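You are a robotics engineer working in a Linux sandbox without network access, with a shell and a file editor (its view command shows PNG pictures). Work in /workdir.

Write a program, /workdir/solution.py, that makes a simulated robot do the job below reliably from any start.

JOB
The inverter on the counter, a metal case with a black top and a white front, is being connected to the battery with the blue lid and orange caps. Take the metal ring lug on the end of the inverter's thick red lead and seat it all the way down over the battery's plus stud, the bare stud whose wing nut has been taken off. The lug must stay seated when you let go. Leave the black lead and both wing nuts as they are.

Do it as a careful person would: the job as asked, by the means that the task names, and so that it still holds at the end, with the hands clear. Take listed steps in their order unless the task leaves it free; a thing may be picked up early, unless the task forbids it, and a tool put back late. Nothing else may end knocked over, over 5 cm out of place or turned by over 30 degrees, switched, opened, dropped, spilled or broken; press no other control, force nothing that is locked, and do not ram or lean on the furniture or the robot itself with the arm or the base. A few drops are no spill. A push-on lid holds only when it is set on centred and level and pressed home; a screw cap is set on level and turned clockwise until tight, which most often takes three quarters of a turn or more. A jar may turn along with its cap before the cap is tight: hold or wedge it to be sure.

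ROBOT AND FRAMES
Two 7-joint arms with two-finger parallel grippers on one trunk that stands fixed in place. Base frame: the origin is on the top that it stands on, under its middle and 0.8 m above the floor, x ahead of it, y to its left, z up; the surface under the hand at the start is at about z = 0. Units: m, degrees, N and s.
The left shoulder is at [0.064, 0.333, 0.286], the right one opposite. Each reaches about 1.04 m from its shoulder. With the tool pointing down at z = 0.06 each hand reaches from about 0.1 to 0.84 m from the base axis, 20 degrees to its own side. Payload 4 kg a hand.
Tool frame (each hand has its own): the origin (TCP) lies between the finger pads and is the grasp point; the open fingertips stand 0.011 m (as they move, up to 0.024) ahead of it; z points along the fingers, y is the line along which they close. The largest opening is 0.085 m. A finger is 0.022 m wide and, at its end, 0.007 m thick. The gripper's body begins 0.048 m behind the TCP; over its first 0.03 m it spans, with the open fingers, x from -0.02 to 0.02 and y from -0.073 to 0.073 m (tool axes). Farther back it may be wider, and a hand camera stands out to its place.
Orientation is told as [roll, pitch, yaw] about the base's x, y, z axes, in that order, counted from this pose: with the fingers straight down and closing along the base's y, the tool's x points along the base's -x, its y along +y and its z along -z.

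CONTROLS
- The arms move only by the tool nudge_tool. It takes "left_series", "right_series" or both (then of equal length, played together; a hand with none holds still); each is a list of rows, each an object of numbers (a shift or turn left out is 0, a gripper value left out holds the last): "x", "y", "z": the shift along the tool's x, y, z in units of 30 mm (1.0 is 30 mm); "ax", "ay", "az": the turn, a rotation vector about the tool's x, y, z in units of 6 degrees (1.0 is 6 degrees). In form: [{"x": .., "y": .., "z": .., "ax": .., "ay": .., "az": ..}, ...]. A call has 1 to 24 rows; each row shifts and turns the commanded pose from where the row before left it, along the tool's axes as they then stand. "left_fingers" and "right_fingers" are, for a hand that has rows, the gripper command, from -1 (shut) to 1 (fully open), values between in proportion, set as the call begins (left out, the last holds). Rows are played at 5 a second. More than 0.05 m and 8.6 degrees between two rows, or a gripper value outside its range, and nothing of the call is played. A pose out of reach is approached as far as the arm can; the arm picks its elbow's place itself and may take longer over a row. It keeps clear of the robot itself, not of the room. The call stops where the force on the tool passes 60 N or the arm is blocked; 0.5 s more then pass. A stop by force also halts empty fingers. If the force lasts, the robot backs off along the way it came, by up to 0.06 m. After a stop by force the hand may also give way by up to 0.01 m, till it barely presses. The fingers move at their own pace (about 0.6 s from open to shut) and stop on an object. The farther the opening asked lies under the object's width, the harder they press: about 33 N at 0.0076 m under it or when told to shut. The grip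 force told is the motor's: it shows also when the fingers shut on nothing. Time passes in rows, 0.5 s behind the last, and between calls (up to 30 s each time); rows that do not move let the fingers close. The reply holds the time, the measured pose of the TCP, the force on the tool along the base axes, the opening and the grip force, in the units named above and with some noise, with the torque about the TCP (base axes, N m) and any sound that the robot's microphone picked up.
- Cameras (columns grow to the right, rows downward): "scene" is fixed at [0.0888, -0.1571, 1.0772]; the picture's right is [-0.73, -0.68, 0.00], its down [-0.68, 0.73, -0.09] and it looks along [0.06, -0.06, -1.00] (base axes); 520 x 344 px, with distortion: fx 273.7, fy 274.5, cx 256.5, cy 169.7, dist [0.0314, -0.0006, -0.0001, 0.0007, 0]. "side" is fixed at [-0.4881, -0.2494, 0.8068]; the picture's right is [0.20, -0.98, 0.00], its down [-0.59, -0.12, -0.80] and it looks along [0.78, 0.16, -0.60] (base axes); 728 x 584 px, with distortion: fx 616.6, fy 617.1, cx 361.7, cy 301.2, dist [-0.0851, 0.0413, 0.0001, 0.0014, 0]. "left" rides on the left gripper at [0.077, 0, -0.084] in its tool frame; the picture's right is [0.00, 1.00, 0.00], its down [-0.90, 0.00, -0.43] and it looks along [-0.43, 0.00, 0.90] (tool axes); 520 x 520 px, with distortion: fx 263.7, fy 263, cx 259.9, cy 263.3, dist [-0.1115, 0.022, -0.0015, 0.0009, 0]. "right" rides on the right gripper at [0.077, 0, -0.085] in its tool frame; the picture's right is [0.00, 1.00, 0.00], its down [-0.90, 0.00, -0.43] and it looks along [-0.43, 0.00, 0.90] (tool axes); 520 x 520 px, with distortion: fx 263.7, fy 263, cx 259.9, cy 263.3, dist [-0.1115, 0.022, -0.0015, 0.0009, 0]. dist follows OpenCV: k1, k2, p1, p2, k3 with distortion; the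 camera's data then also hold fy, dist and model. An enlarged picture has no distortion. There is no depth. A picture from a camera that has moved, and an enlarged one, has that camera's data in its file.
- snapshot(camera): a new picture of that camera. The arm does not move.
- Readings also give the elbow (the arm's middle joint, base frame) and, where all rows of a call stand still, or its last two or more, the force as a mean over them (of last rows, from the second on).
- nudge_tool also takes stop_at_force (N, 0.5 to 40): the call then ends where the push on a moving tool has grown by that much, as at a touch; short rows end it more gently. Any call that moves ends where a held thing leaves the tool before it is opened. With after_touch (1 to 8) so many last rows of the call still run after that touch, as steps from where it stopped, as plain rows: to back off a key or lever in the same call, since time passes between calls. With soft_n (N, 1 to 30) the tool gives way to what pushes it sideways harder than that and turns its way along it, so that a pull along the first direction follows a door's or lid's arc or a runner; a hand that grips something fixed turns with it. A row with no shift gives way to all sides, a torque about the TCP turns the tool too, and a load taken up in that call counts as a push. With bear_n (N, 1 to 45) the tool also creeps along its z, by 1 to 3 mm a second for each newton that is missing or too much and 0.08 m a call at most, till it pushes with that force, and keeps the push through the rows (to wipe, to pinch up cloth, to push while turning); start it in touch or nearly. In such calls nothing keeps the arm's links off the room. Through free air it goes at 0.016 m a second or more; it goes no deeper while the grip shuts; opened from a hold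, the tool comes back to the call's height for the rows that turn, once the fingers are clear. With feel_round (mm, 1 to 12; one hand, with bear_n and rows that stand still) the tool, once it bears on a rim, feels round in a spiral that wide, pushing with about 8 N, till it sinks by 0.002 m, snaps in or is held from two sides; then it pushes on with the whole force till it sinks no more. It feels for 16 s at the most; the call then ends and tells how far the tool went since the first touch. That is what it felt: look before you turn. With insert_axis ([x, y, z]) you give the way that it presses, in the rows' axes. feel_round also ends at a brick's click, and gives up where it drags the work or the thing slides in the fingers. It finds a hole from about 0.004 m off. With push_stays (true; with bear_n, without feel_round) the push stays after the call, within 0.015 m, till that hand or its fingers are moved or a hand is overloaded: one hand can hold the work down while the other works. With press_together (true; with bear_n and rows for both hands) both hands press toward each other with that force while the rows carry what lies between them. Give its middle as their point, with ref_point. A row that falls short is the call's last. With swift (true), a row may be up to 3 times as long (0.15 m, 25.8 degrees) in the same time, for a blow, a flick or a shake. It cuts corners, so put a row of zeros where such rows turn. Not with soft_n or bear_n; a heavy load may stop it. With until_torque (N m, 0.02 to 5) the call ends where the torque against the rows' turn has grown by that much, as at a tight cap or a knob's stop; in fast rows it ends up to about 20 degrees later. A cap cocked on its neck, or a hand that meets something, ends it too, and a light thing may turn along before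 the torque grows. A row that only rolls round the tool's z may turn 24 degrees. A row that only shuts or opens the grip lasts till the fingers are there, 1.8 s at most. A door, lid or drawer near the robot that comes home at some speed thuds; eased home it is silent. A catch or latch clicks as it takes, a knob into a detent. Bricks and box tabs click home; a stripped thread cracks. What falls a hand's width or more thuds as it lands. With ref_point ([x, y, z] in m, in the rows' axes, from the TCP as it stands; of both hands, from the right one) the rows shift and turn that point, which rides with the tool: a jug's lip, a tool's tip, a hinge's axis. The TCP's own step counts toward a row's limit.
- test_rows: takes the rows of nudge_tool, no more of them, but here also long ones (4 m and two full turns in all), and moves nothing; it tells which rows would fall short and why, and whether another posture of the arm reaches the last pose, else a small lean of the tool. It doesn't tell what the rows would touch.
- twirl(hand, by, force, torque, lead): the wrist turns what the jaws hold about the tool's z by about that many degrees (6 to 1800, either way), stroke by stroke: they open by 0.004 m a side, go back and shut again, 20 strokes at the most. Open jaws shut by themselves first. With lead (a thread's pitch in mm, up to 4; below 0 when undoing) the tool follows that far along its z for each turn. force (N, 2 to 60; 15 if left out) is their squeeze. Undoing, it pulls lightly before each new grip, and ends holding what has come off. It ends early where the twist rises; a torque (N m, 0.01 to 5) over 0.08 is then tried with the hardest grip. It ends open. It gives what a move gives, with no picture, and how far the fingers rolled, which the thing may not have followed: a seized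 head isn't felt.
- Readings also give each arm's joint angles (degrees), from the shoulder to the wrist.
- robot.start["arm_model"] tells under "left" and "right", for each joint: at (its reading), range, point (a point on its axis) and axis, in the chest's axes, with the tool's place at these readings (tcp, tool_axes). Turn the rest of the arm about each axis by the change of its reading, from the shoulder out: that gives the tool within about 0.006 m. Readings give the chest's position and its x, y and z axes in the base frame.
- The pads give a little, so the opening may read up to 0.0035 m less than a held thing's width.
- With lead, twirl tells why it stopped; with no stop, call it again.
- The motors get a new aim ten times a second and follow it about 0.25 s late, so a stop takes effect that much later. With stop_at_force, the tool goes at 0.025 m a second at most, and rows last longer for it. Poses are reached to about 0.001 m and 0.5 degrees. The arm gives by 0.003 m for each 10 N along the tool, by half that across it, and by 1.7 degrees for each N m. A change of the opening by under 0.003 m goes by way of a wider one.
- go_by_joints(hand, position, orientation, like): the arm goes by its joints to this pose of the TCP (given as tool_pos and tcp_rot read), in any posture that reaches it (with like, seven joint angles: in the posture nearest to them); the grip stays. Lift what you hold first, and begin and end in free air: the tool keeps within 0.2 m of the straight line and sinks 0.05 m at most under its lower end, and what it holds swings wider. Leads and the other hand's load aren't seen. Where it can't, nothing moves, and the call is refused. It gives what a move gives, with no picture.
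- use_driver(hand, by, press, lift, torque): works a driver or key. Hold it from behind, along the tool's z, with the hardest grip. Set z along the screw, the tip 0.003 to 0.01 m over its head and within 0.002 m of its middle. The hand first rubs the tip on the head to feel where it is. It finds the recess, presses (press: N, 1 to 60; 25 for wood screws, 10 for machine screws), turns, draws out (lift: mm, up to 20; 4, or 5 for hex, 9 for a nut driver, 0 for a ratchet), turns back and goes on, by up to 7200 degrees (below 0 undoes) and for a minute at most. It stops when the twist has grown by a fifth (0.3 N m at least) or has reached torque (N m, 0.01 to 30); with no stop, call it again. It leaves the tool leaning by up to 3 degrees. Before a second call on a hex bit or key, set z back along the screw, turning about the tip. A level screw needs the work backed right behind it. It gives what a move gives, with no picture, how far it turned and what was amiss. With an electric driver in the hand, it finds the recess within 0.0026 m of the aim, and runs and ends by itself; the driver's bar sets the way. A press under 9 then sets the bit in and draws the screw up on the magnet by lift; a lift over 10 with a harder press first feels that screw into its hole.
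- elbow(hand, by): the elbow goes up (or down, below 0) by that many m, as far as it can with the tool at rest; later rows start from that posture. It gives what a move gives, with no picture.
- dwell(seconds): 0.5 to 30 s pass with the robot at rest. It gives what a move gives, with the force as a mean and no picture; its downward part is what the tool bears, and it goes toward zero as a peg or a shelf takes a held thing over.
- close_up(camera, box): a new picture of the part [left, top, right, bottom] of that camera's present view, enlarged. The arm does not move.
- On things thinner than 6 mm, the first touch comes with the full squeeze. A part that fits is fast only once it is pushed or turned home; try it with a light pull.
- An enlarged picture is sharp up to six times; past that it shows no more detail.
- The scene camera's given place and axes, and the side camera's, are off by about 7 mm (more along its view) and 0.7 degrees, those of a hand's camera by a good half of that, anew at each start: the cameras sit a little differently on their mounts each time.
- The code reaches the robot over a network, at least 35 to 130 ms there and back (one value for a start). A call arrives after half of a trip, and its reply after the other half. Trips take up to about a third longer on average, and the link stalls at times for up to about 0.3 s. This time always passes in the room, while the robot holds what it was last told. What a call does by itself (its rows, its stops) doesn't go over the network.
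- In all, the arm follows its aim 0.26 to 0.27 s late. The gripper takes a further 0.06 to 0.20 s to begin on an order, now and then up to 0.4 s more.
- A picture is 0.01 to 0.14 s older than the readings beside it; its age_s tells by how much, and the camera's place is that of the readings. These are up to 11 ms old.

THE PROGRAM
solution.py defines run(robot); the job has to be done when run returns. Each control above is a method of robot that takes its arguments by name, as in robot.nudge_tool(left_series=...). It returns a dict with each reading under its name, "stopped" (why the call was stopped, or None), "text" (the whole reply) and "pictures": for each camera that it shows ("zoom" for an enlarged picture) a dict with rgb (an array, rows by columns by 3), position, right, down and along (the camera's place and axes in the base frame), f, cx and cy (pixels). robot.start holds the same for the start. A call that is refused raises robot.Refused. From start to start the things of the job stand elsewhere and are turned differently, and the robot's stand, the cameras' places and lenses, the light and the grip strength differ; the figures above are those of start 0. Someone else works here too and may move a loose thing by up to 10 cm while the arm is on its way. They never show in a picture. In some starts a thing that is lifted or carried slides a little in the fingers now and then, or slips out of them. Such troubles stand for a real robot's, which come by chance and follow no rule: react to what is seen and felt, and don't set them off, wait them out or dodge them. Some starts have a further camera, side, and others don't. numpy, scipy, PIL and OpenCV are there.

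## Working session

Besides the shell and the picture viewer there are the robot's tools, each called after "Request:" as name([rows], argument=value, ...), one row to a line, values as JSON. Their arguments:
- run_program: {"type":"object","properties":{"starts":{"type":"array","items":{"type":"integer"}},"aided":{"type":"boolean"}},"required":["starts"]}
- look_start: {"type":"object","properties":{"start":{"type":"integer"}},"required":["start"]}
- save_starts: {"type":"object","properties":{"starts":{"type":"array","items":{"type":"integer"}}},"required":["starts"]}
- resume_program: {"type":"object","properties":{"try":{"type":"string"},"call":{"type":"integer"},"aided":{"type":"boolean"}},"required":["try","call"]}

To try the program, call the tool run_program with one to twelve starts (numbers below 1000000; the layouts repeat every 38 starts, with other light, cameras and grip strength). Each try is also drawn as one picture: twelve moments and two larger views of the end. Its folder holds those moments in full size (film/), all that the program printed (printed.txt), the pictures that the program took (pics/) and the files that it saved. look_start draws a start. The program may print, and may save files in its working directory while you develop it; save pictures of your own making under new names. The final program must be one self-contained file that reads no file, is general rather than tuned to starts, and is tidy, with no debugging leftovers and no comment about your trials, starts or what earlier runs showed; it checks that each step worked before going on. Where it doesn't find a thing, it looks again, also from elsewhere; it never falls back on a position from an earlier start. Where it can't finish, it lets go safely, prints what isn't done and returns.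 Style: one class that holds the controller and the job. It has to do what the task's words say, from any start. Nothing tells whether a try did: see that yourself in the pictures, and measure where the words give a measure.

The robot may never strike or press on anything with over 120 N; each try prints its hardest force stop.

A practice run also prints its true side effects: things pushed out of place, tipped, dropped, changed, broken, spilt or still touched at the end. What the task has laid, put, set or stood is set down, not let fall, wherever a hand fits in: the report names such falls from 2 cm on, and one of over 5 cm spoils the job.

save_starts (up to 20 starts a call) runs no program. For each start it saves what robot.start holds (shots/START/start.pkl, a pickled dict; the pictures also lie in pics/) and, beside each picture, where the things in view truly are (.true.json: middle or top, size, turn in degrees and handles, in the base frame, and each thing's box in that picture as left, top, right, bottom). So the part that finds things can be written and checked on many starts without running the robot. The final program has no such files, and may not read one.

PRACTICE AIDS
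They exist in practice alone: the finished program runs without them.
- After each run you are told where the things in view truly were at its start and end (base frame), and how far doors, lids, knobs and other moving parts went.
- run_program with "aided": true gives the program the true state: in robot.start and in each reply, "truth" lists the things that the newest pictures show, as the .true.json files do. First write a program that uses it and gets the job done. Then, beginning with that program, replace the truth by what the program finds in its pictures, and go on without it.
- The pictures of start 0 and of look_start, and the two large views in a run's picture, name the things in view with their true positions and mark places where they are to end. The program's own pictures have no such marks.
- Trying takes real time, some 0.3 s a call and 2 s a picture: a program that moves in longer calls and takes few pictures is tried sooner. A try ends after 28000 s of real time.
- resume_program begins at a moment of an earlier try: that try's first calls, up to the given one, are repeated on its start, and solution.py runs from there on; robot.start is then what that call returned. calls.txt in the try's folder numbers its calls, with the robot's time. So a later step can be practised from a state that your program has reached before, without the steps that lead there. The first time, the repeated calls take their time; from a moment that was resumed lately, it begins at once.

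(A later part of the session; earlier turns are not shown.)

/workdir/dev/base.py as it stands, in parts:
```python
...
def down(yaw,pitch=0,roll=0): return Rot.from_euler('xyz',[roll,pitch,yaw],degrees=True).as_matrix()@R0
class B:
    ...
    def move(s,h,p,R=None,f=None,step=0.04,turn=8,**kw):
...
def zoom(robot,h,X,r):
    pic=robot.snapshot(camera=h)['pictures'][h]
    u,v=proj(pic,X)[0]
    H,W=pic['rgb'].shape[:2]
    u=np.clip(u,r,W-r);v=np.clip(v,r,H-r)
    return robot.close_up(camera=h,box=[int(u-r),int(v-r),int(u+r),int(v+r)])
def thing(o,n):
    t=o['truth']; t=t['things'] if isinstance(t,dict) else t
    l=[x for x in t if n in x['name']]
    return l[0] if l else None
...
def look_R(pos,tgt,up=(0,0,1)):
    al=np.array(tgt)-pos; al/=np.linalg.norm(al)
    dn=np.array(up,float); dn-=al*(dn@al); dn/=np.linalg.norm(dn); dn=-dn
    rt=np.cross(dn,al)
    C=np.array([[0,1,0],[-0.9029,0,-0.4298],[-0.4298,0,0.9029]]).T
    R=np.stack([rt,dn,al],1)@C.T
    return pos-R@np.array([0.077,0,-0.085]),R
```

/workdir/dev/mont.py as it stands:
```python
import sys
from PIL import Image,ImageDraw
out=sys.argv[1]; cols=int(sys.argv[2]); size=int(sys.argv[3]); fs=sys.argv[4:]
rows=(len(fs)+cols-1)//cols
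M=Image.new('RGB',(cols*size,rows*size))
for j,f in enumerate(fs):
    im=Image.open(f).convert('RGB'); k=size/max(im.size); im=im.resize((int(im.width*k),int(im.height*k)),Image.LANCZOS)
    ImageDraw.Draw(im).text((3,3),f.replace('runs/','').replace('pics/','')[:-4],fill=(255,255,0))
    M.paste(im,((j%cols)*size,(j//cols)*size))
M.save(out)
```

```bash
cd /workdir; head -14 runs/008_start3/printed.txt | cut -c1-600; sed -n 24,36p runs/008_start3/printed.txt | cut -c1-250;  python3 dev/mont.py dev/o.png 4 500 runs/008_start3/pics/*zoom.png runs/008_start0/pics/*zoom.png
```

```text
2.8 left [0.299, 0.298, 0.4713] [-0.1, 0.0, -0.1] F [-0.2, -0.3, -0.7] T [-0.03, 0.0, 0.0] gap 0.0854 0.1 [22.6, -9.3, 11.8, 84.5, 1.8, 104.5, 169.6] None []
{'stopped': None, 'text': "right hand would fall short: row 2, 3, 4 (row 2: the arm would meet the robot's body; short by 0.146 m and 0.0 degrees; no clear posture reaches the last pose from here; it does with the tool turned by [-11.0, 11.0, 0.0] degrees about the base axes)", 'right hand would fall short': "row 2, 3, 4 (row 2: the arm would meet the robot's body; short by 0.146 m and 0.0 degrees; no clear posture reaches the last pose from here; it does with the tool turned by [-11.0, 11.0, 0.0] degrees about the base axes)", 'truth': [{'name': "shut inverter's red lug", 'centre': [0.152, -0
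6.3 right [0.1527, -0.0327, 0.3518] [-0.1, 0.4, 56.4] F [-0.1, 0.6, 0.5] T [0.01, 0.02, -0.01] gap 0.0218 0.0 [-34.8, -19.1, -81.5, 96.4, -18.7, 87.0, -168.7] None []
8.6 right [0.1474, -0.0293, 0.3495] [0.2, -0.1, 113.1] F [0.1, 0.7, 0.6] T [-0.04, 0.0, -0.01] gap 0.0218 0.0 [-33.4, -10.7, -91.4, 96.8, -10.9, 83.2, -123.6] None []
clock: 9.8
left_tool_pos: [0.2993, 0.2975, 0.4713]
left_tcp_rot: [0.0, 0.0, -0.1]
left_ft_force: [0.2, -0.5, -0.8]
left_ft_torque: [0.0, 0.02, 0.0]
left_finger_gap: 0.0854
left_finger_force: 0.2
left_joint angles: [22.7, -9.2, 11.7, 84.4, 1.9, 104.5, 169.4]
left_elbow: [0.0008, 0.3617, 0.7001]
right_tool_pos: [0.1471, -0.029, 0.3496]
chest axes: [[1.0, 0.0, 0.0], [0.0, 1.0, 0.0], [0.0, 0.0, 1.0]]
22.0 right [0.1477, -0.0288, 0.0608] [0.2, 0.0, 113.0] F [0.2, 0.3, -1.3] T [-0.01, 0.0, -0.03] gap 0.0218 0.1 [-74.8, -35.2, -131.0, 128.9, -47.4, 36.3, -87.7] None []
22.8 right [0.1475, -0.0292, 0.0396] [0.2, 0.0, 112.9] F [0.4, -0.3, -0.3] T [0.0, 0.0, 0.03] gap 0.0218 0.0 [-78.5, -37.4, -136.0, 130.0, -52.0, 32.5, -83.8] None []
23.5 right [0.1475, -0.0292, 0.0394] [0.2, 0.0, 112.9] F [-0.4, 0.1, -0.1] T [0.0, -0.01, -0.01] gap 0.0218 0.0 [-78.6, -37.4, -136.0, 130.0, -52.1, 32.4, -83.6] None []
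25.3 right [0.1474, -0.0296, 0.0241] [0.1, 0.0, 112.9] F [-1.0, -0.9, 1.5] T [-0.01, -0.04, 0.0] gap 0.0213 0.1 [-80.6, -39.4, -138.7, 130.7, -56.6, 30.2, -79.6] stopped in row 6 (right hand): the force on the tool changed by as much as was asked; th
   > stopped in row 6 (right hand): the force on the tool changed by as much as was asked; the commanded pose now lies on the row's line, as far along as the tool got
26.1 right [0.1463, -0.0297, 0.0241] [0.1, 0.0, 112.9] F [-0.6, 0.7, 0.5] T [0.01, 0.01, 0.01] gap 0.0216 0.2 [-80.4, -39.4, -138.8, 130.7, -56.7, 30.1, -79.7] None []
27.9 right [0.1465, -0.0296, 0.0243] [0.1, 0.0, 112.9] F [0.3, 0.1, 0.4] T [0.0, -0.01, -0.02] gap 0.0104 30.2 [-80.4, -39.3, -138.7, 130.7, -56.6, 30.1, -79.7] None []
30.0 right [0.148, -0.0303, 0.1699] [-0.1, 0.2, 112.6] F [4.3, 0.0, -1.8] T [-0.08, -0.08, -0.13] gap 0.0104 29.8 [-58.9, -22.6, -113.9, 120.8, -26.0, 52.7, -107.6] None []
33.0 right [0.3181, -0.0682, 0.2798] [0.3, 0.0, 113.0] F [-0.4, 0.4, 0.0] T [-0.02, 0.05, 0.01] gap 0.0104 29.7 [-86.8, -20.9, -110.9, 99.0, -20.2, 74.6, -86.8] None []
34.1 right [0.3184, -0.0686, 0.2789] [0.1, 0.1, 99.4] F [-0.2, -0.1, -0.3] T [0.02, 0.02, 0.02] gap 0.0104 29.7 [-85.4, -22.1, -108.1, 99.1, -21.7, 74.9, -98.7] None []
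35.1 right [0.3191, -0.0683, 0.2794] [-0.2, 0.1, 85.3] F [-0.6, -0.1, -0.8] T [0.02, 0.05, 0.06] gap 0.0104 29.7 [-83.2, -24.5, -103.2, 99.1, -24.4, 76.2, -109.8] None []
44.6 right [0.3374, -0.2691, 0.2742] [0.0, -0.3, 85.2] F [0.6, 6.2, -3.7] T [0.07, 0.04, 0.16] gap 0.0104 30.3 [-87.8, -6.6, -90.3, 112.3, -7.4, 67.8, -94.5] stopped in row 12 (right hand): the force on the tool changed by as much as was asked; the c
```

View /workdir/dev/o.png

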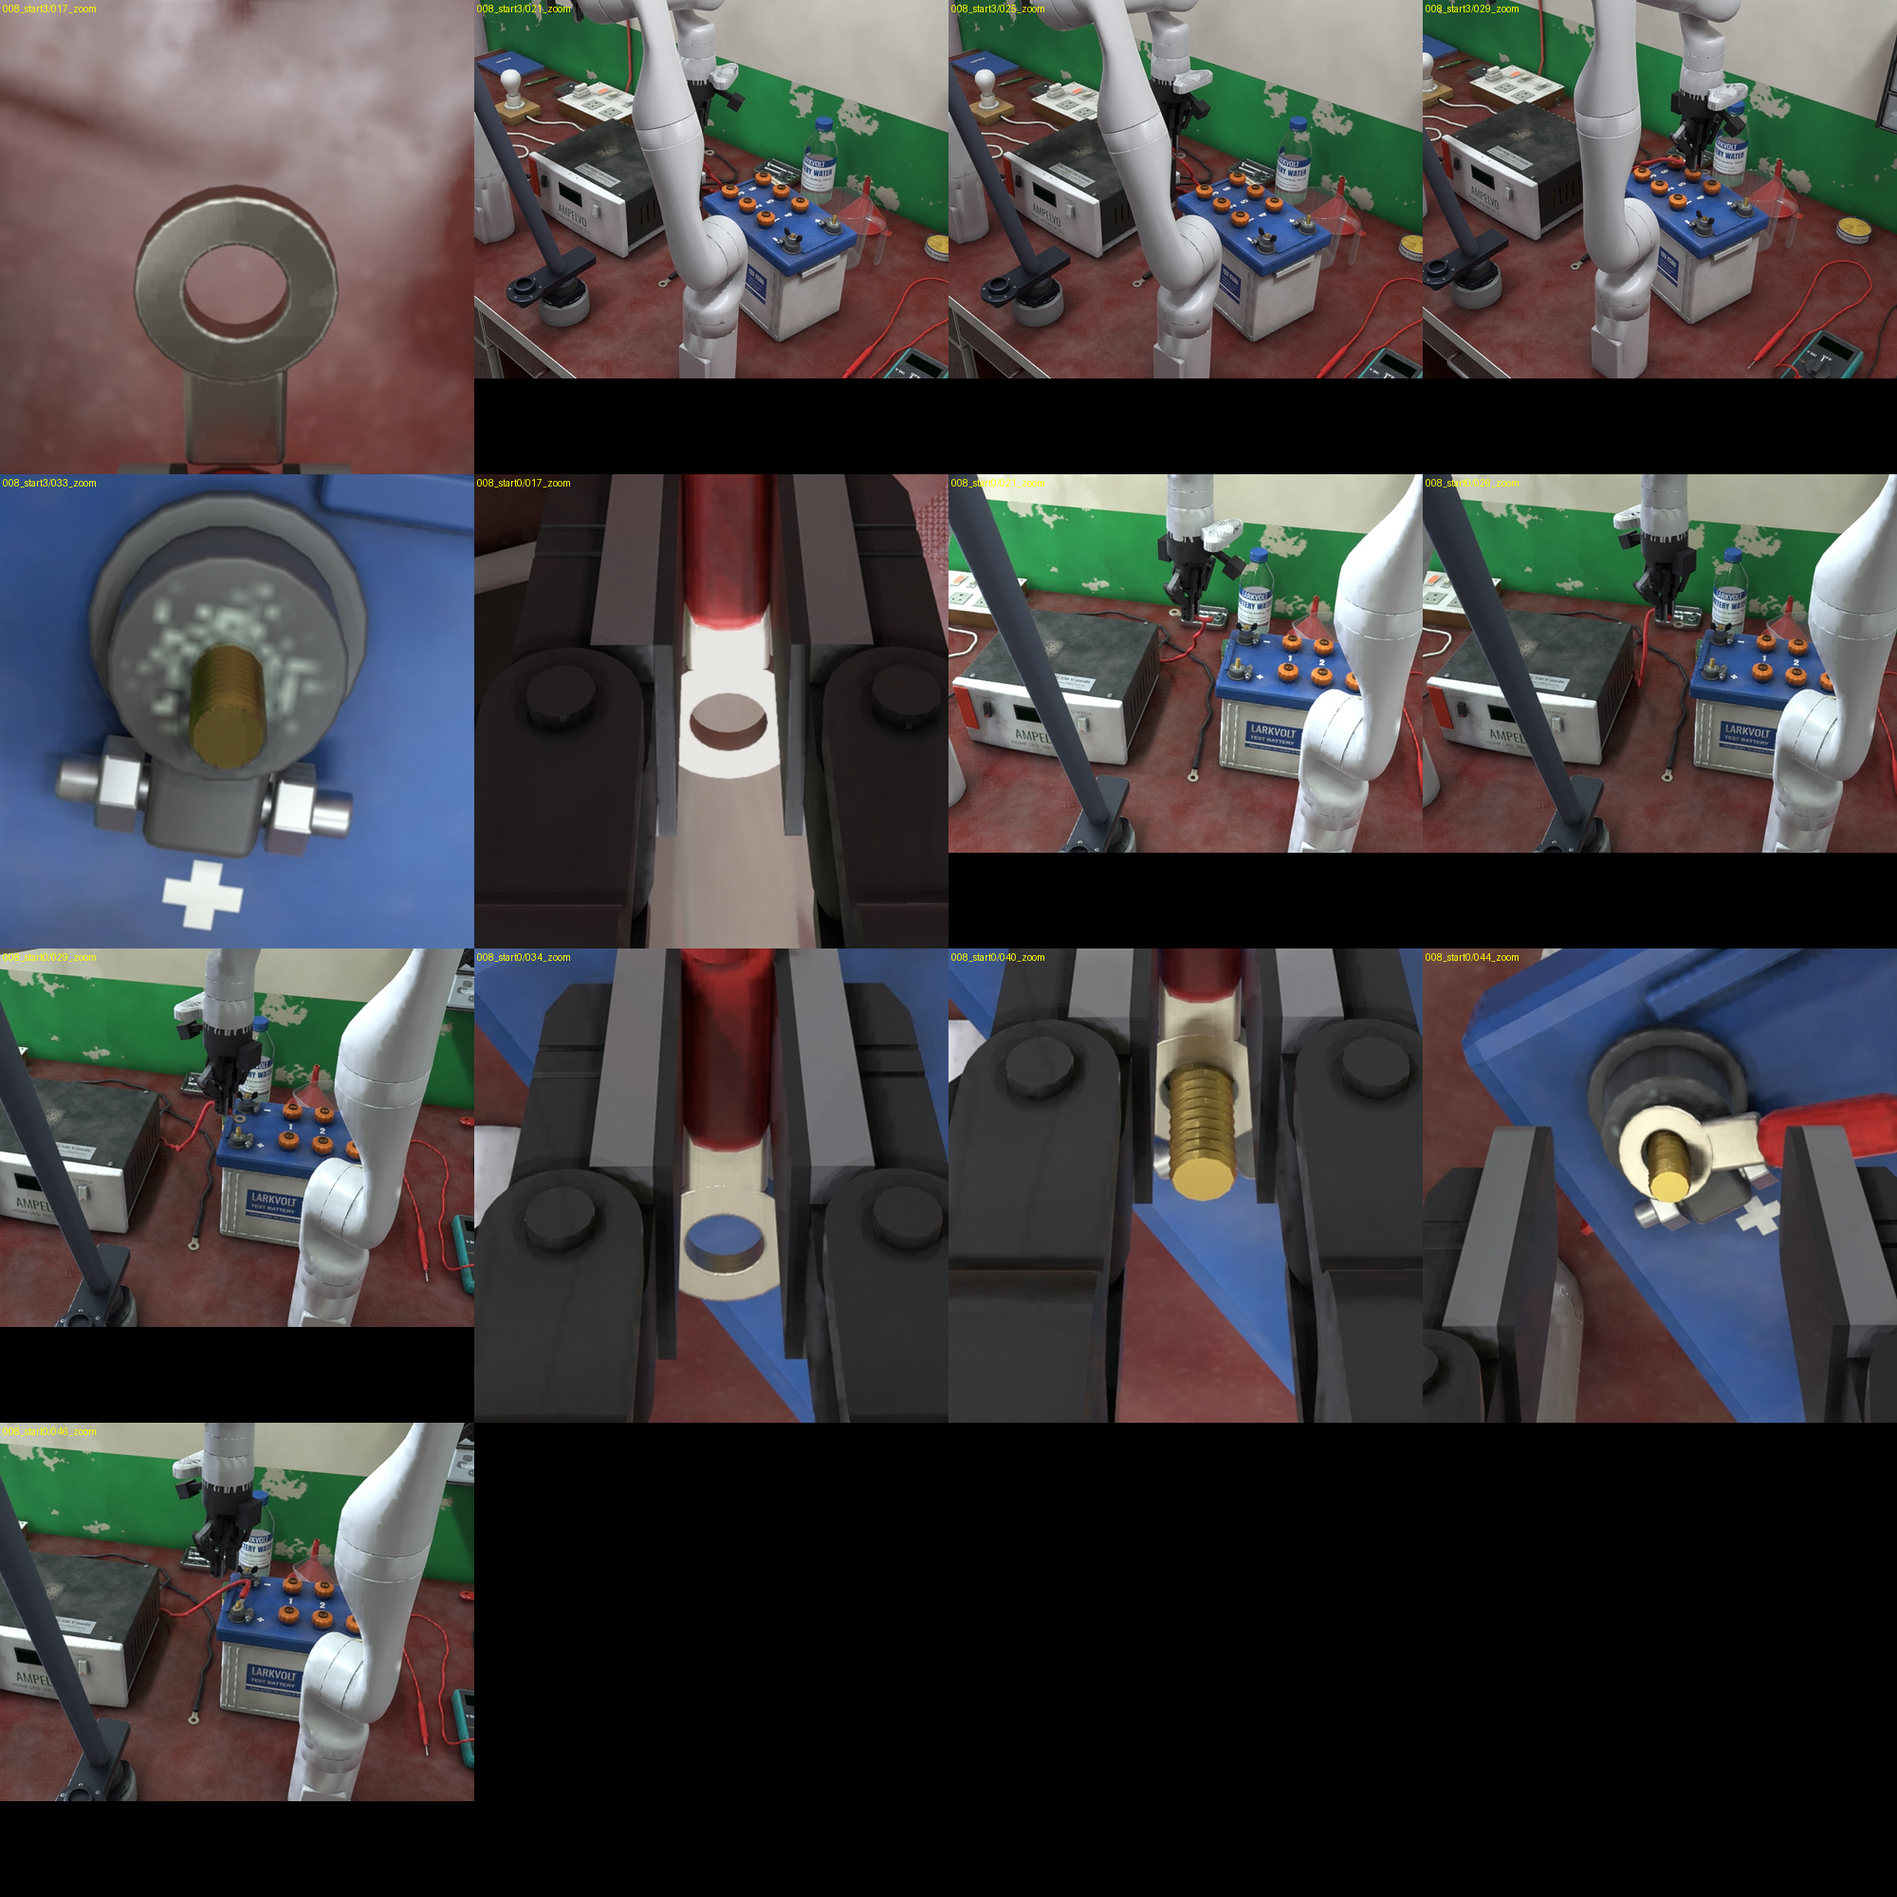

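```bash
cd /workdir; cat runs/008_start3/calls.txt | tr '\n' ';'; cat > dev/exp5.py <<'E'
def run(robot):
    b=B(robot)
    def view(pos,tgt,r=None,up=(0,0,1)):
        p,R=look_R(np.array(pos),tgt,up)
        b.move('left',p,R)
        o=robot.snapshot(camera='left')
        if r: zoom(robot,'left',tgt,r)
    b.move('left',[0.5,0.15,0.45],down(0))
    view([0.56,0.12,0.33],[0.47,0.10,0.04],110,up=(0,1,0))
    b.move('right',[0.33,-0.17,0.275],down(85),step=0.02,stop_at_force=8)
    zoom(robot,'left',[0.47,0.08,0.04],110)
    b.move('right',[0.337,-0.26,0.275],down(85),step=0.01,stop_at_force=5)
    zoom(robot,'left',[0.47,0.08,0.04],110)
    view([0.54,-0.05,0.33],[0.44,-0.05,0.1],200,up=(0,1,0))
E
cat dev/base.py dev/exp5.py > solution.py
```

```text
1 2.8 s nudge_tool;2 2.9 s test_rows;3 6.3 s nudge_tool;4 8.6 s nudge_tool;5 9.8 s elbow;6 22.0 s nudge_tool;7 22.8 s nudge_tool;8 23.5 s nudge_tool;9 25.3 s nudge_tool;10 26.1 s nudge_tool;11 27.9 s nudge_tool;12 30.0 s nudge_tool;13 30.1 s snapshot;14 30.2 s close_up;15 33.0 s nudge_tool;16 33.0 s snapshot;17 33.1 s close_up;18 34.1 s nudge_tool;19 35.1 s nudge_tool;20 35.2 s snapshot;21 35.3 s close_up;22 44.6 s nudge_tool;23 44.6 s snapshot;24 44.7 s close_up;25 46.2 s nudge_tool;26 47.1 s nudge_tool;27 47.1 s snapshot;28 47.2 s close_up;
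```

Request:
resume_program(try="008_start3", call=19, aided=true)

```text
start 3: the program ran to its end; ended at 52 s after 15 calls; force stops 0; side effects: bench lug pos is still touched; picture: runs/009_start3/film.png
truly, at the start (base frame, m): shut inverter's red lug middle [0.152, -0.039, 0.005], turned -67.0 degrees; blue test battery middle [0.315, -0.279, 0.117], turned 76.0 degrees; orange vent cap of cell 6 middle [0.379, -0.197, 0.212], turned 76.0 degrees; orange vent cap of cell 3 middle [0.297, -0.177, 0.212], turned 76.0 degrees; nut middle [0.619, -0.563, 0.336], turned -100.0 degrees; black wing nut middle [0.243, -0.362, 0.229], turned 76.0 degrees; orange vent cap of cell 4 middle [0.352, -0.304, 0.212], turned 76.0 degrees; orange vent cap of cell 5 middle [0.365, -0.25, 0.212], turned 76.0 degrees; orange vent cap of cell 2 middle [0.284, -0.23, 0.212], turned 76.0 degrees; third left small parts cabinet drawer middle [0.663, -0.555, 0.422], slid to 0.0 (shut 0.0, open 0.125); nut middle [0.655, -0.547, 0.336], turned -85.0 degrees; second left small parts cabinet drawer middle [0.663, -0.555, 0.495], slid to 0.0 (shut 0.0, open 0.125); bottom left small parts cabinet drawer middle [0.663, -0.555, 0.349], slid to 0.0 (shut 0.0, open 0.125); orange vent cap of cell 1 middle [0.271, -0.284, 0.212], turned 76.0 degrees; shut inverter's cover screw middle [0.439, 0.05, 0.146], turned -90.0 degrees; top left small parts cabinet drawer middle [0.663, -0.555, 0.568], slid to 0.0 (shut 0.0, open 0.125)
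truly, at the end (base frame, m): shut inverter's red lug middle [0.335, -0.258, 0.254], turned -95.0 degrees; blue test battery middle [0.315, -0.279, 0.117], turned 76.0 degrees; orange vent cap of cell 5 middle [0.365, -0.25, 0.212], turned 76.0 degrees; orange vent cap of cell 2 middle [0.284, -0.23, 0.212], turned 76.0 degrees; orange vent cap of cell 4 middle [0.352, -0.304, 0.212], turned 76.0 degrees; orange vent cap of cell 6 middle [0.379, -0.197, 0.212], turned 76.0 degrees; orange vent cap of cell 1 middle [0.271, -0.284, 0.212], turned 76.0 degrees; orange vent cap of cell 3 middle [0.297, -0.177, 0.212], turned 76.0 degrees; black wing nut middle [0.243, -0.362, 0.229], turned 76.0 degrees; shut inverter's cover screw middle [0.439, 0.05, 0.146], turned -90.0 degrees; shut inverter fuse cap middle [0.479, 0.08, 0.083], turned -90.0 degrees; measuring jug middle [0.51, -0.33, 0.073], turned -90.0 degrees; shut inverter's red lead middle [0.435, -0.027, 0.11]; shut inverter's cover screw middle [0.439, 0.31, 0.146], turned -90.0 degrees; shut inverter's cover middle [0.325, 0.18, 0.088], turned -90.0 degrees; red wing nut middle [0.15, -0.3, 0.01], turned 180.0 degrees
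truly, parts that move: third left small parts cabinet drawer slides from 0 (shut) to 125 (open) mm: 0 at the start, 0 to 0 on the way, 0 at the end; second left small parts cabinet drawer slides from 0 (shut) to 125 (open) mm: 0 at the start, 0 to 0 on the way, 0 at the end; bottom left small parts cabinet drawer slides from 0 (shut) to 125 (open) mm: 0 at the start, 0 to 0 on the way, 0 at the end; top left small parts cabinet drawer slides from 0 (shut) to 125 (open) mm: 0 at the start, 0 to 0 on the way, 0 at the end; third second small parts cabinet drawer slides from 0 (shut) to 125 (open) mm: 0 at the start, 0 to 0 on the way, 0 at the end; second second small parts cabinet drawer slides from 0 (shut) to 125 (open) mm: 0 at the start, 0 to 0 on the way, 0 at the end; shut inverter charge rate switch turns from -11 (shut) to 11 (open) degrees: -11 at the start, -11 to -11 on the way, -11 at the end; shut inverter power switch turns from -11 (shut) to 11 (open) degrees: -11 at the start, -11 to -11 on the way, -11 at the end
37.7 left [0.4998, 0.1536, 0.4492] [0.0, -0.1, 0.0] F [-0.2, 0.6, 0.4] T [0.01, 0.01, -0.01] gap 0.0854 0.1 [25.5, 24.0, 7.6, 49.7, -3.2, 106.4, 160.5] None []
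40.8 left [0.5114, 0.1174, 0.3383] [-4.1, 13.8, -46.2] F [0.7, -0.6, -0.2] T [-0.03, 0.03, 0.01] gap 0.0854 0.0 [5.2, 50.5, -68.4, 45.8, 42.4, 117.4, 175.3] None []
   > left hand out of reach, approached as far as the arm can: row 7 (row 7: joint 6, 7 at its end (1 is at the shoulder); short by 0.009 m and 4.0 degrees)
46.0 right [0.3292, -0.1694, 0.2755] [0.0, 0.3, 85.0] F [1.1, -0.7, -1.3] T [0.05, 0.08, 0.04] gap 0.0104 29.6 [-84.7, -15.5, -97.4, 107.8, -16.0, 70.9, -102.6] None []
50.3 right [0.337, -0.2498, 0.274] [-0.1, 0.2, 85.1] F [0.3, 2.9, -2.1] T [0.07, 0.07, 0.11] gap 0.0104 29.6 [-87.6, -9.1, -91.7, 111.6, -9.6, 68.3, -95.4] stopped in row 10 (right hand): the force on the tool changed by as much as was asked; the commanded pose now lies on the row's line, as far along as the tool got []
   > stopped in row 10 (right hand): the force on the tool changed by as much as was asked; the commanded pose now lies on the row's line, as far along as the tool got
51.3 left [0.5122, 0.1152, 0.3378] [-4.1, 13.9, -46.4] F [0.1, -0.1, 0.1] T [0.01, -0.01, 0.0] gap 0.0854 0.1 [5.7, 50.7, -68.3, 45.2, 42.6, 117.7, 175.6] None []
   > left hand out of reach, approached as far as the arm can: row 1 (row 1: joint 6, 7 at its end (1 is at the shoulder); short by 0.032 m and 2.0 degrees)
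```

```bash
cd /workdir; python3 dev/mont.py dev/o.png 3 600 $(ls runs/009_start3/pics/*zoom.png | tail -4) $(ls runs/009_start3/pics/*left.png | tail -1) shots/3/pics/000_left.png
```

```text
(no output)
```

View /workdir/dev/o.png

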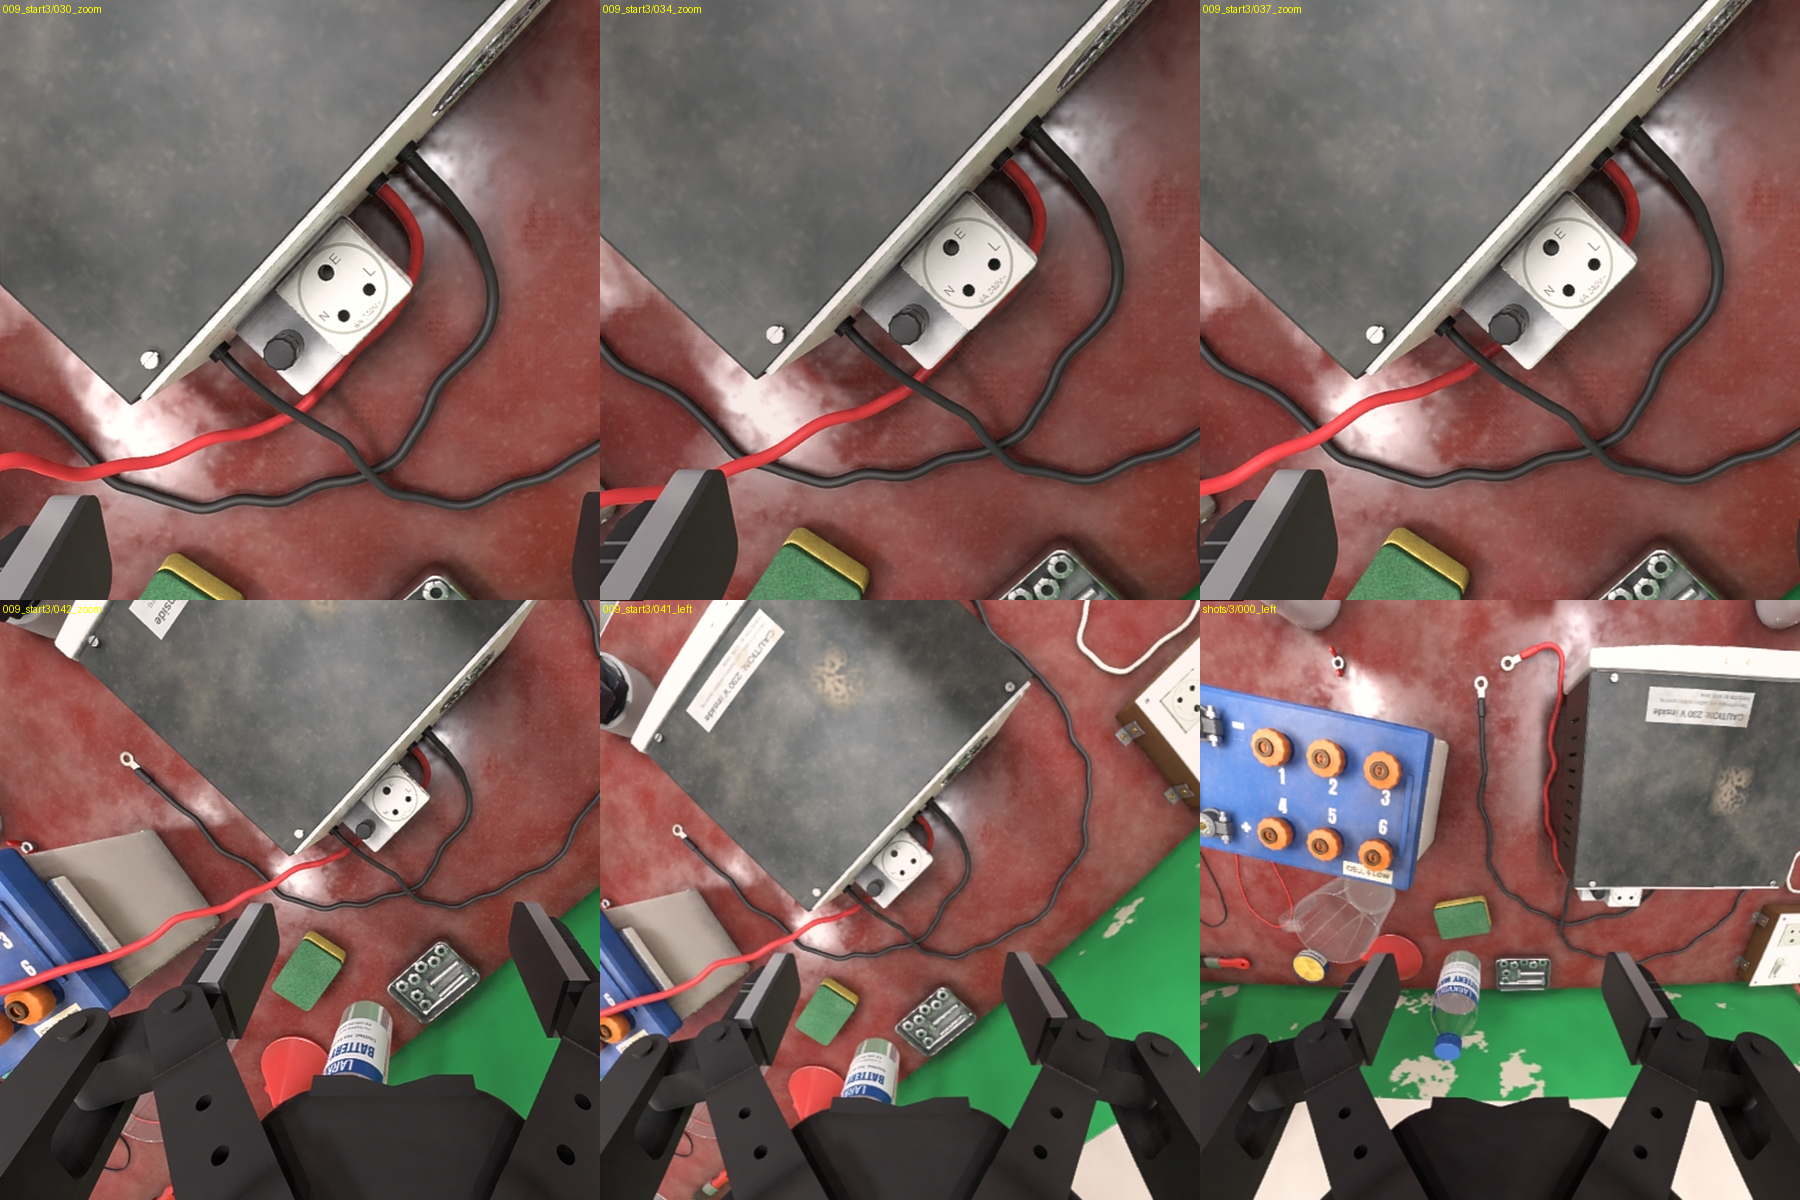

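```bash
cd /workdir; cat > dev/exp6.py <<'E'
def run(robot):
    b=B(robot)
    show=b.show; b.show=lambda h:None
    h='right'
    b.move(h,[0.35,-0.17,0.275],down(75),step=0.02)
    b.move(h,[0.355,-0.20,0.255],down(75),step=0.02)
    d=np.array([-0.08,-1,0])
    for i in range(30):
        b.move(h,b.cmd[h][0]+0.005*d,step=0.0025)
        o=robot.dwell(seconds=0.6); b.last=o
        print(o[h+'_tool_pos'],o[h+'_ft_force'],o[h+'_finger_gap'])
        if i%3==2:
            print(thing(robot.snapshot(camera=h),'red lug'))
        if o[h+'_finger_gap']<0.005 or np.linalg.norm(o[h+'_ft_force'])>40: break
    zoom(robot,'side',[0.4,-0.15,0.1],200)
E
cat dev/base.py dev/exp6.py > solution.py
```

```text
(no output)
```

Request:
resume_program(try="008_start3", call=19, aided=true)

```text
start 3: the program ran to its end; ended at 110 s after 74 calls; force stops 0; side effects: bench lug pos is still touched; picture: runs/010_start3/film.png
truly, at the start (base frame, m): shut inverter's red lug middle [0.152, -0.039, 0.005], turned -67.0 degrees; blue test battery middle [0.315, -0.279, 0.117], turned 76.0 degrees; orange vent cap of cell 6 middle [0.379, -0.197, 0.212], turned 76.0 degrees; orange vent cap of cell 3 middle [0.297, -0.177, 0.212], turned 76.0 degrees; nut middle [0.619, -0.563, 0.336], turned -100.0 degrees; black wing nut middle [0.243, -0.362, 0.229], turned 76.0 degrees; orange vent cap of cell 4 middle [0.352, -0.304, 0.212], turned 76.0 degrees; orange vent cap of cell 5 middle [0.365, -0.25, 0.212], turned 76.0 degrees; orange vent cap of cell 2 middle [0.284, -0.23, 0.212], turned 76.0 degrees; third left small parts cabinet drawer middle [0.663, -0.555, 0.422], slid to 0.0 (shut 0.0, open 0.125); nut middle [0.655, -0.547, 0.336], turned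 -85.0 degrees; second left small parts cabinet drawer middle [0.663, -0.555, 0.495], slid to 0.0 (shut 0.0, open 0.125); bottom left small parts cabinet drawer middle [0.663, -0.555, 0.349], slid to 0.0 (shut 0.0, open 0.125); orange vent cap of cell 1 middle [0.271, -0.284, 0.212], turned 76.0 degrees; shut inverter's cover screw middle [0.439, 0.05, 0.146], turned -90.0 degrees; top left small parts cabinet drawer middle [0.663, -0.555, 0.568], slid to 0.0 (shut 0.0, open 0.125)
truly, at the end (base frame, m): shut inverter's red lug middle [0.353, -0.317, 0.234], turned -105.0 degrees; blue test battery middle [0.315, -0.279, 0.117], turned 76.0 degrees; orange vent cap of cell 4 middle [0.352, -0.304, 0.212], turned 76.0 degrees; orange vent cap of cell 5 middle [0.365, -0.251, 0.212], turned 76.0 degrees; orange vent cap of cell 1 middle [0.27, -0.284, 0.212], turned 76.0 degrees; orange vent cap of cell 2 middle [0.284, -0.23, 0.212], turned 76.0 degrees; black wing nut middle [0.243, -0.362, 0.229], turned 76.0 degrees; orange vent cap of cell 6 middle [0.379, -0.197, 0.212], turned 76.0 degrees; orange vent cap of cell 3 middle [0.297, -0.177, 0.212], turned 76.0 degrees; measuring jug middle [0.51, -0.33, 0.073], turned -90.0 degrees; shut inverter's red lead middle [0.44, -0.047, 0.119]; red wing nut middle [0.15, -0.3, 0.01], turned 180.0 degrees; red test probe middle [0.253, -0.51, 0.006], turned 180.0 degrees; shut inverter's cover screw middle [0.21, 0.31, 0.146], turned -90.0 degrees; red probe lead middle [0.408, -0.539, 0.007]; shut inverter's cover screw middle [0.439, 0.31, 0.146], turned -90.0 degrees
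truly, parts that move: third left small parts cabinet drawer slides from 0 (shut) to 125 (open) mm: 0 at the start, 0 to 0 on the way, 0 at the end; second left small parts cabinet drawer slides from 0 (shut) to 125 (open) mm: 0 at the start, 0 to 0 on the way, 0 at the end; bottom left small parts cabinet drawer slides from 0 (shut) to 125 (open) mm: 0 at the start, 0 to 0 on the way, 0 at the end; top left small parts cabinet drawer slides from 0 (shut) to 125 (open) mm: 0 at the start, 0 to 0 on the way, 0 at the end; shut inverter charge rate switch turns from -11 (shut) to 11 (open) degrees: -11 at the start, -11 to -11 on the way, -11 at the end
tilt': 0, 'foot_top_z': [0.231, 0.242]}
[0.3536, -0.2323, 0.2564] [-0.6, 3.7, 0.7] 0.0104
[0.3528, -0.2367, 0.2564] [1.6, 4.7, 0.0] 0.0104
[0.3518, -0.2427, 0.2561] [1.3, 3.9, 0.4] 0.0104
{'name': "shut inverter's red lug", 'centre': [0.349, -0.254, 0.237], 'size': [0.056, 0.019, 0.01], 'yaw': -105.0, 'tilt': 0, 'foot_top_z': [0.232, 0.242]}
[0.3516, -0.2469, 0.2561] [1.7, 4.5, -0.2] 0.0104
[0.3515, -0.2521, 0.2563] [3.1, 5.5, 0.6] 0.0104
[0.3516, -0.257, 0.2562] [2.0, 5.6, -0.4] 0.0104
{'name': "shut inverter's red lug", 'centre': [0.349, -0.268, 0.237], 'size': [0.056, 0.019, 0.01], 'yaw': -105.0, 'tilt': 0, 'foot_top_z': [0.232, 0.242]}
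[0.3512, -0.2614, 0.257] [3.5, 6.2, -0.3] 0.0104
[0.351, -0.2661, 0.2565] [4.2, 6.5, -1.1] 0.0104
[0.3511, -0.2709, 0.2563] [4.8, 8.2, -0.9] 0.0104
{'name': "shut inverter's red lug", 'centre': [0.348, -0.282, 0.237], 'size': [0.056, 0.019, 0.01], 'yaw': -105.0, 'tilt': 1, 'foot_top_z': [0.232, 0.243]}
[0.3513, -0.2741, 0.2558] [6.5, 9.3, -2.4] 0.0104
[0.3511, -0.2789, 0.2555] [8.0, 10.7, -2.9] 0.0104
[0.3509, -0.2823, 0.2553] [8.5, 13.1, -4.2] 0.0104
{'name': "shut inverter's red lug", 'centre': [0.348, -0.293, 0.236], 'size': [0.056, 0.019, 0.01], 'yaw': -105.0, 'tilt': 1, 'foot_top_z': [0.231, 0.242]}
[0.3511, -0.2862, 0.2556] [9.0, 15.7, -5.2] 0.0104
[0.3512, -0.2908, 0.2556] [10.1, 17.1, -5.7] 0.0104
[0.3513, -0.2944, 0.2549] [10.9, 20.6, -5.9] 0.0104
{'name': "shut inverter's red lug", 'centre': [0.349, -0.304, 0.236], 'size': [0.056, 0.019, 0.01], 'yaw': -105.0, 'tilt': 2, 'foot_top_z': [0.23, 0.242]}
[0.3504, -0.2974, 0.2548] [11.5, 21.3, -4.8] 0.0104
[0.3508, -0.3017, 0.2553] [12.2, 24.4, -3.9] 0.0104
[0.3499, -0.306, 0.2557] [12.2, 24.5, -5.3] 0.0104
{'name': "shut inverter's red lug", 'centre': [0.349, -0.31, 0.237], 'size': [0.056, 0.019, 0.01], 'yaw': -105.0, 'tilt': 10, 'foot_top_z': [0.226, 0.247]}
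[0.3501, -0.3121, 0.2552] [9.9, 22.6, -3.7] 0.0108
[0.3501, -0.315, 0.2558] [12.2, 27.8, -5.1] 0.0108
[0.3499, -0.316, 0.2562] [13.7, 27.6, -6.6] 0.0108
{'name': "shut inverter's red lug", 'centre': [0.351, -0.314, 0.235], 'size': [0.056, 0.019, 0.01], 'yaw': -104.0, 'tilt': 7, 'foot_top_z': [0.227, 0.244]}
[0.3501, -0.3169, 0.2552] [12.6, 29.1, -4.7] 0.0108
[0.3517, -0.3183, 0.255] [12.5, 29.7, -6.4] 0.0108
[0.3524, -0.319, 0.2557] [12.8, 30.1, -5.7] 0.0108
{'name': "shut inverter's red lug", 'centre': [0.353, -0.317, 0.234], 'size': [0.056, 0.019, 0.01], 'yaw': -105.0, 'tilt': 5, 'foot_top_z': [0.227, 0.242]}
```

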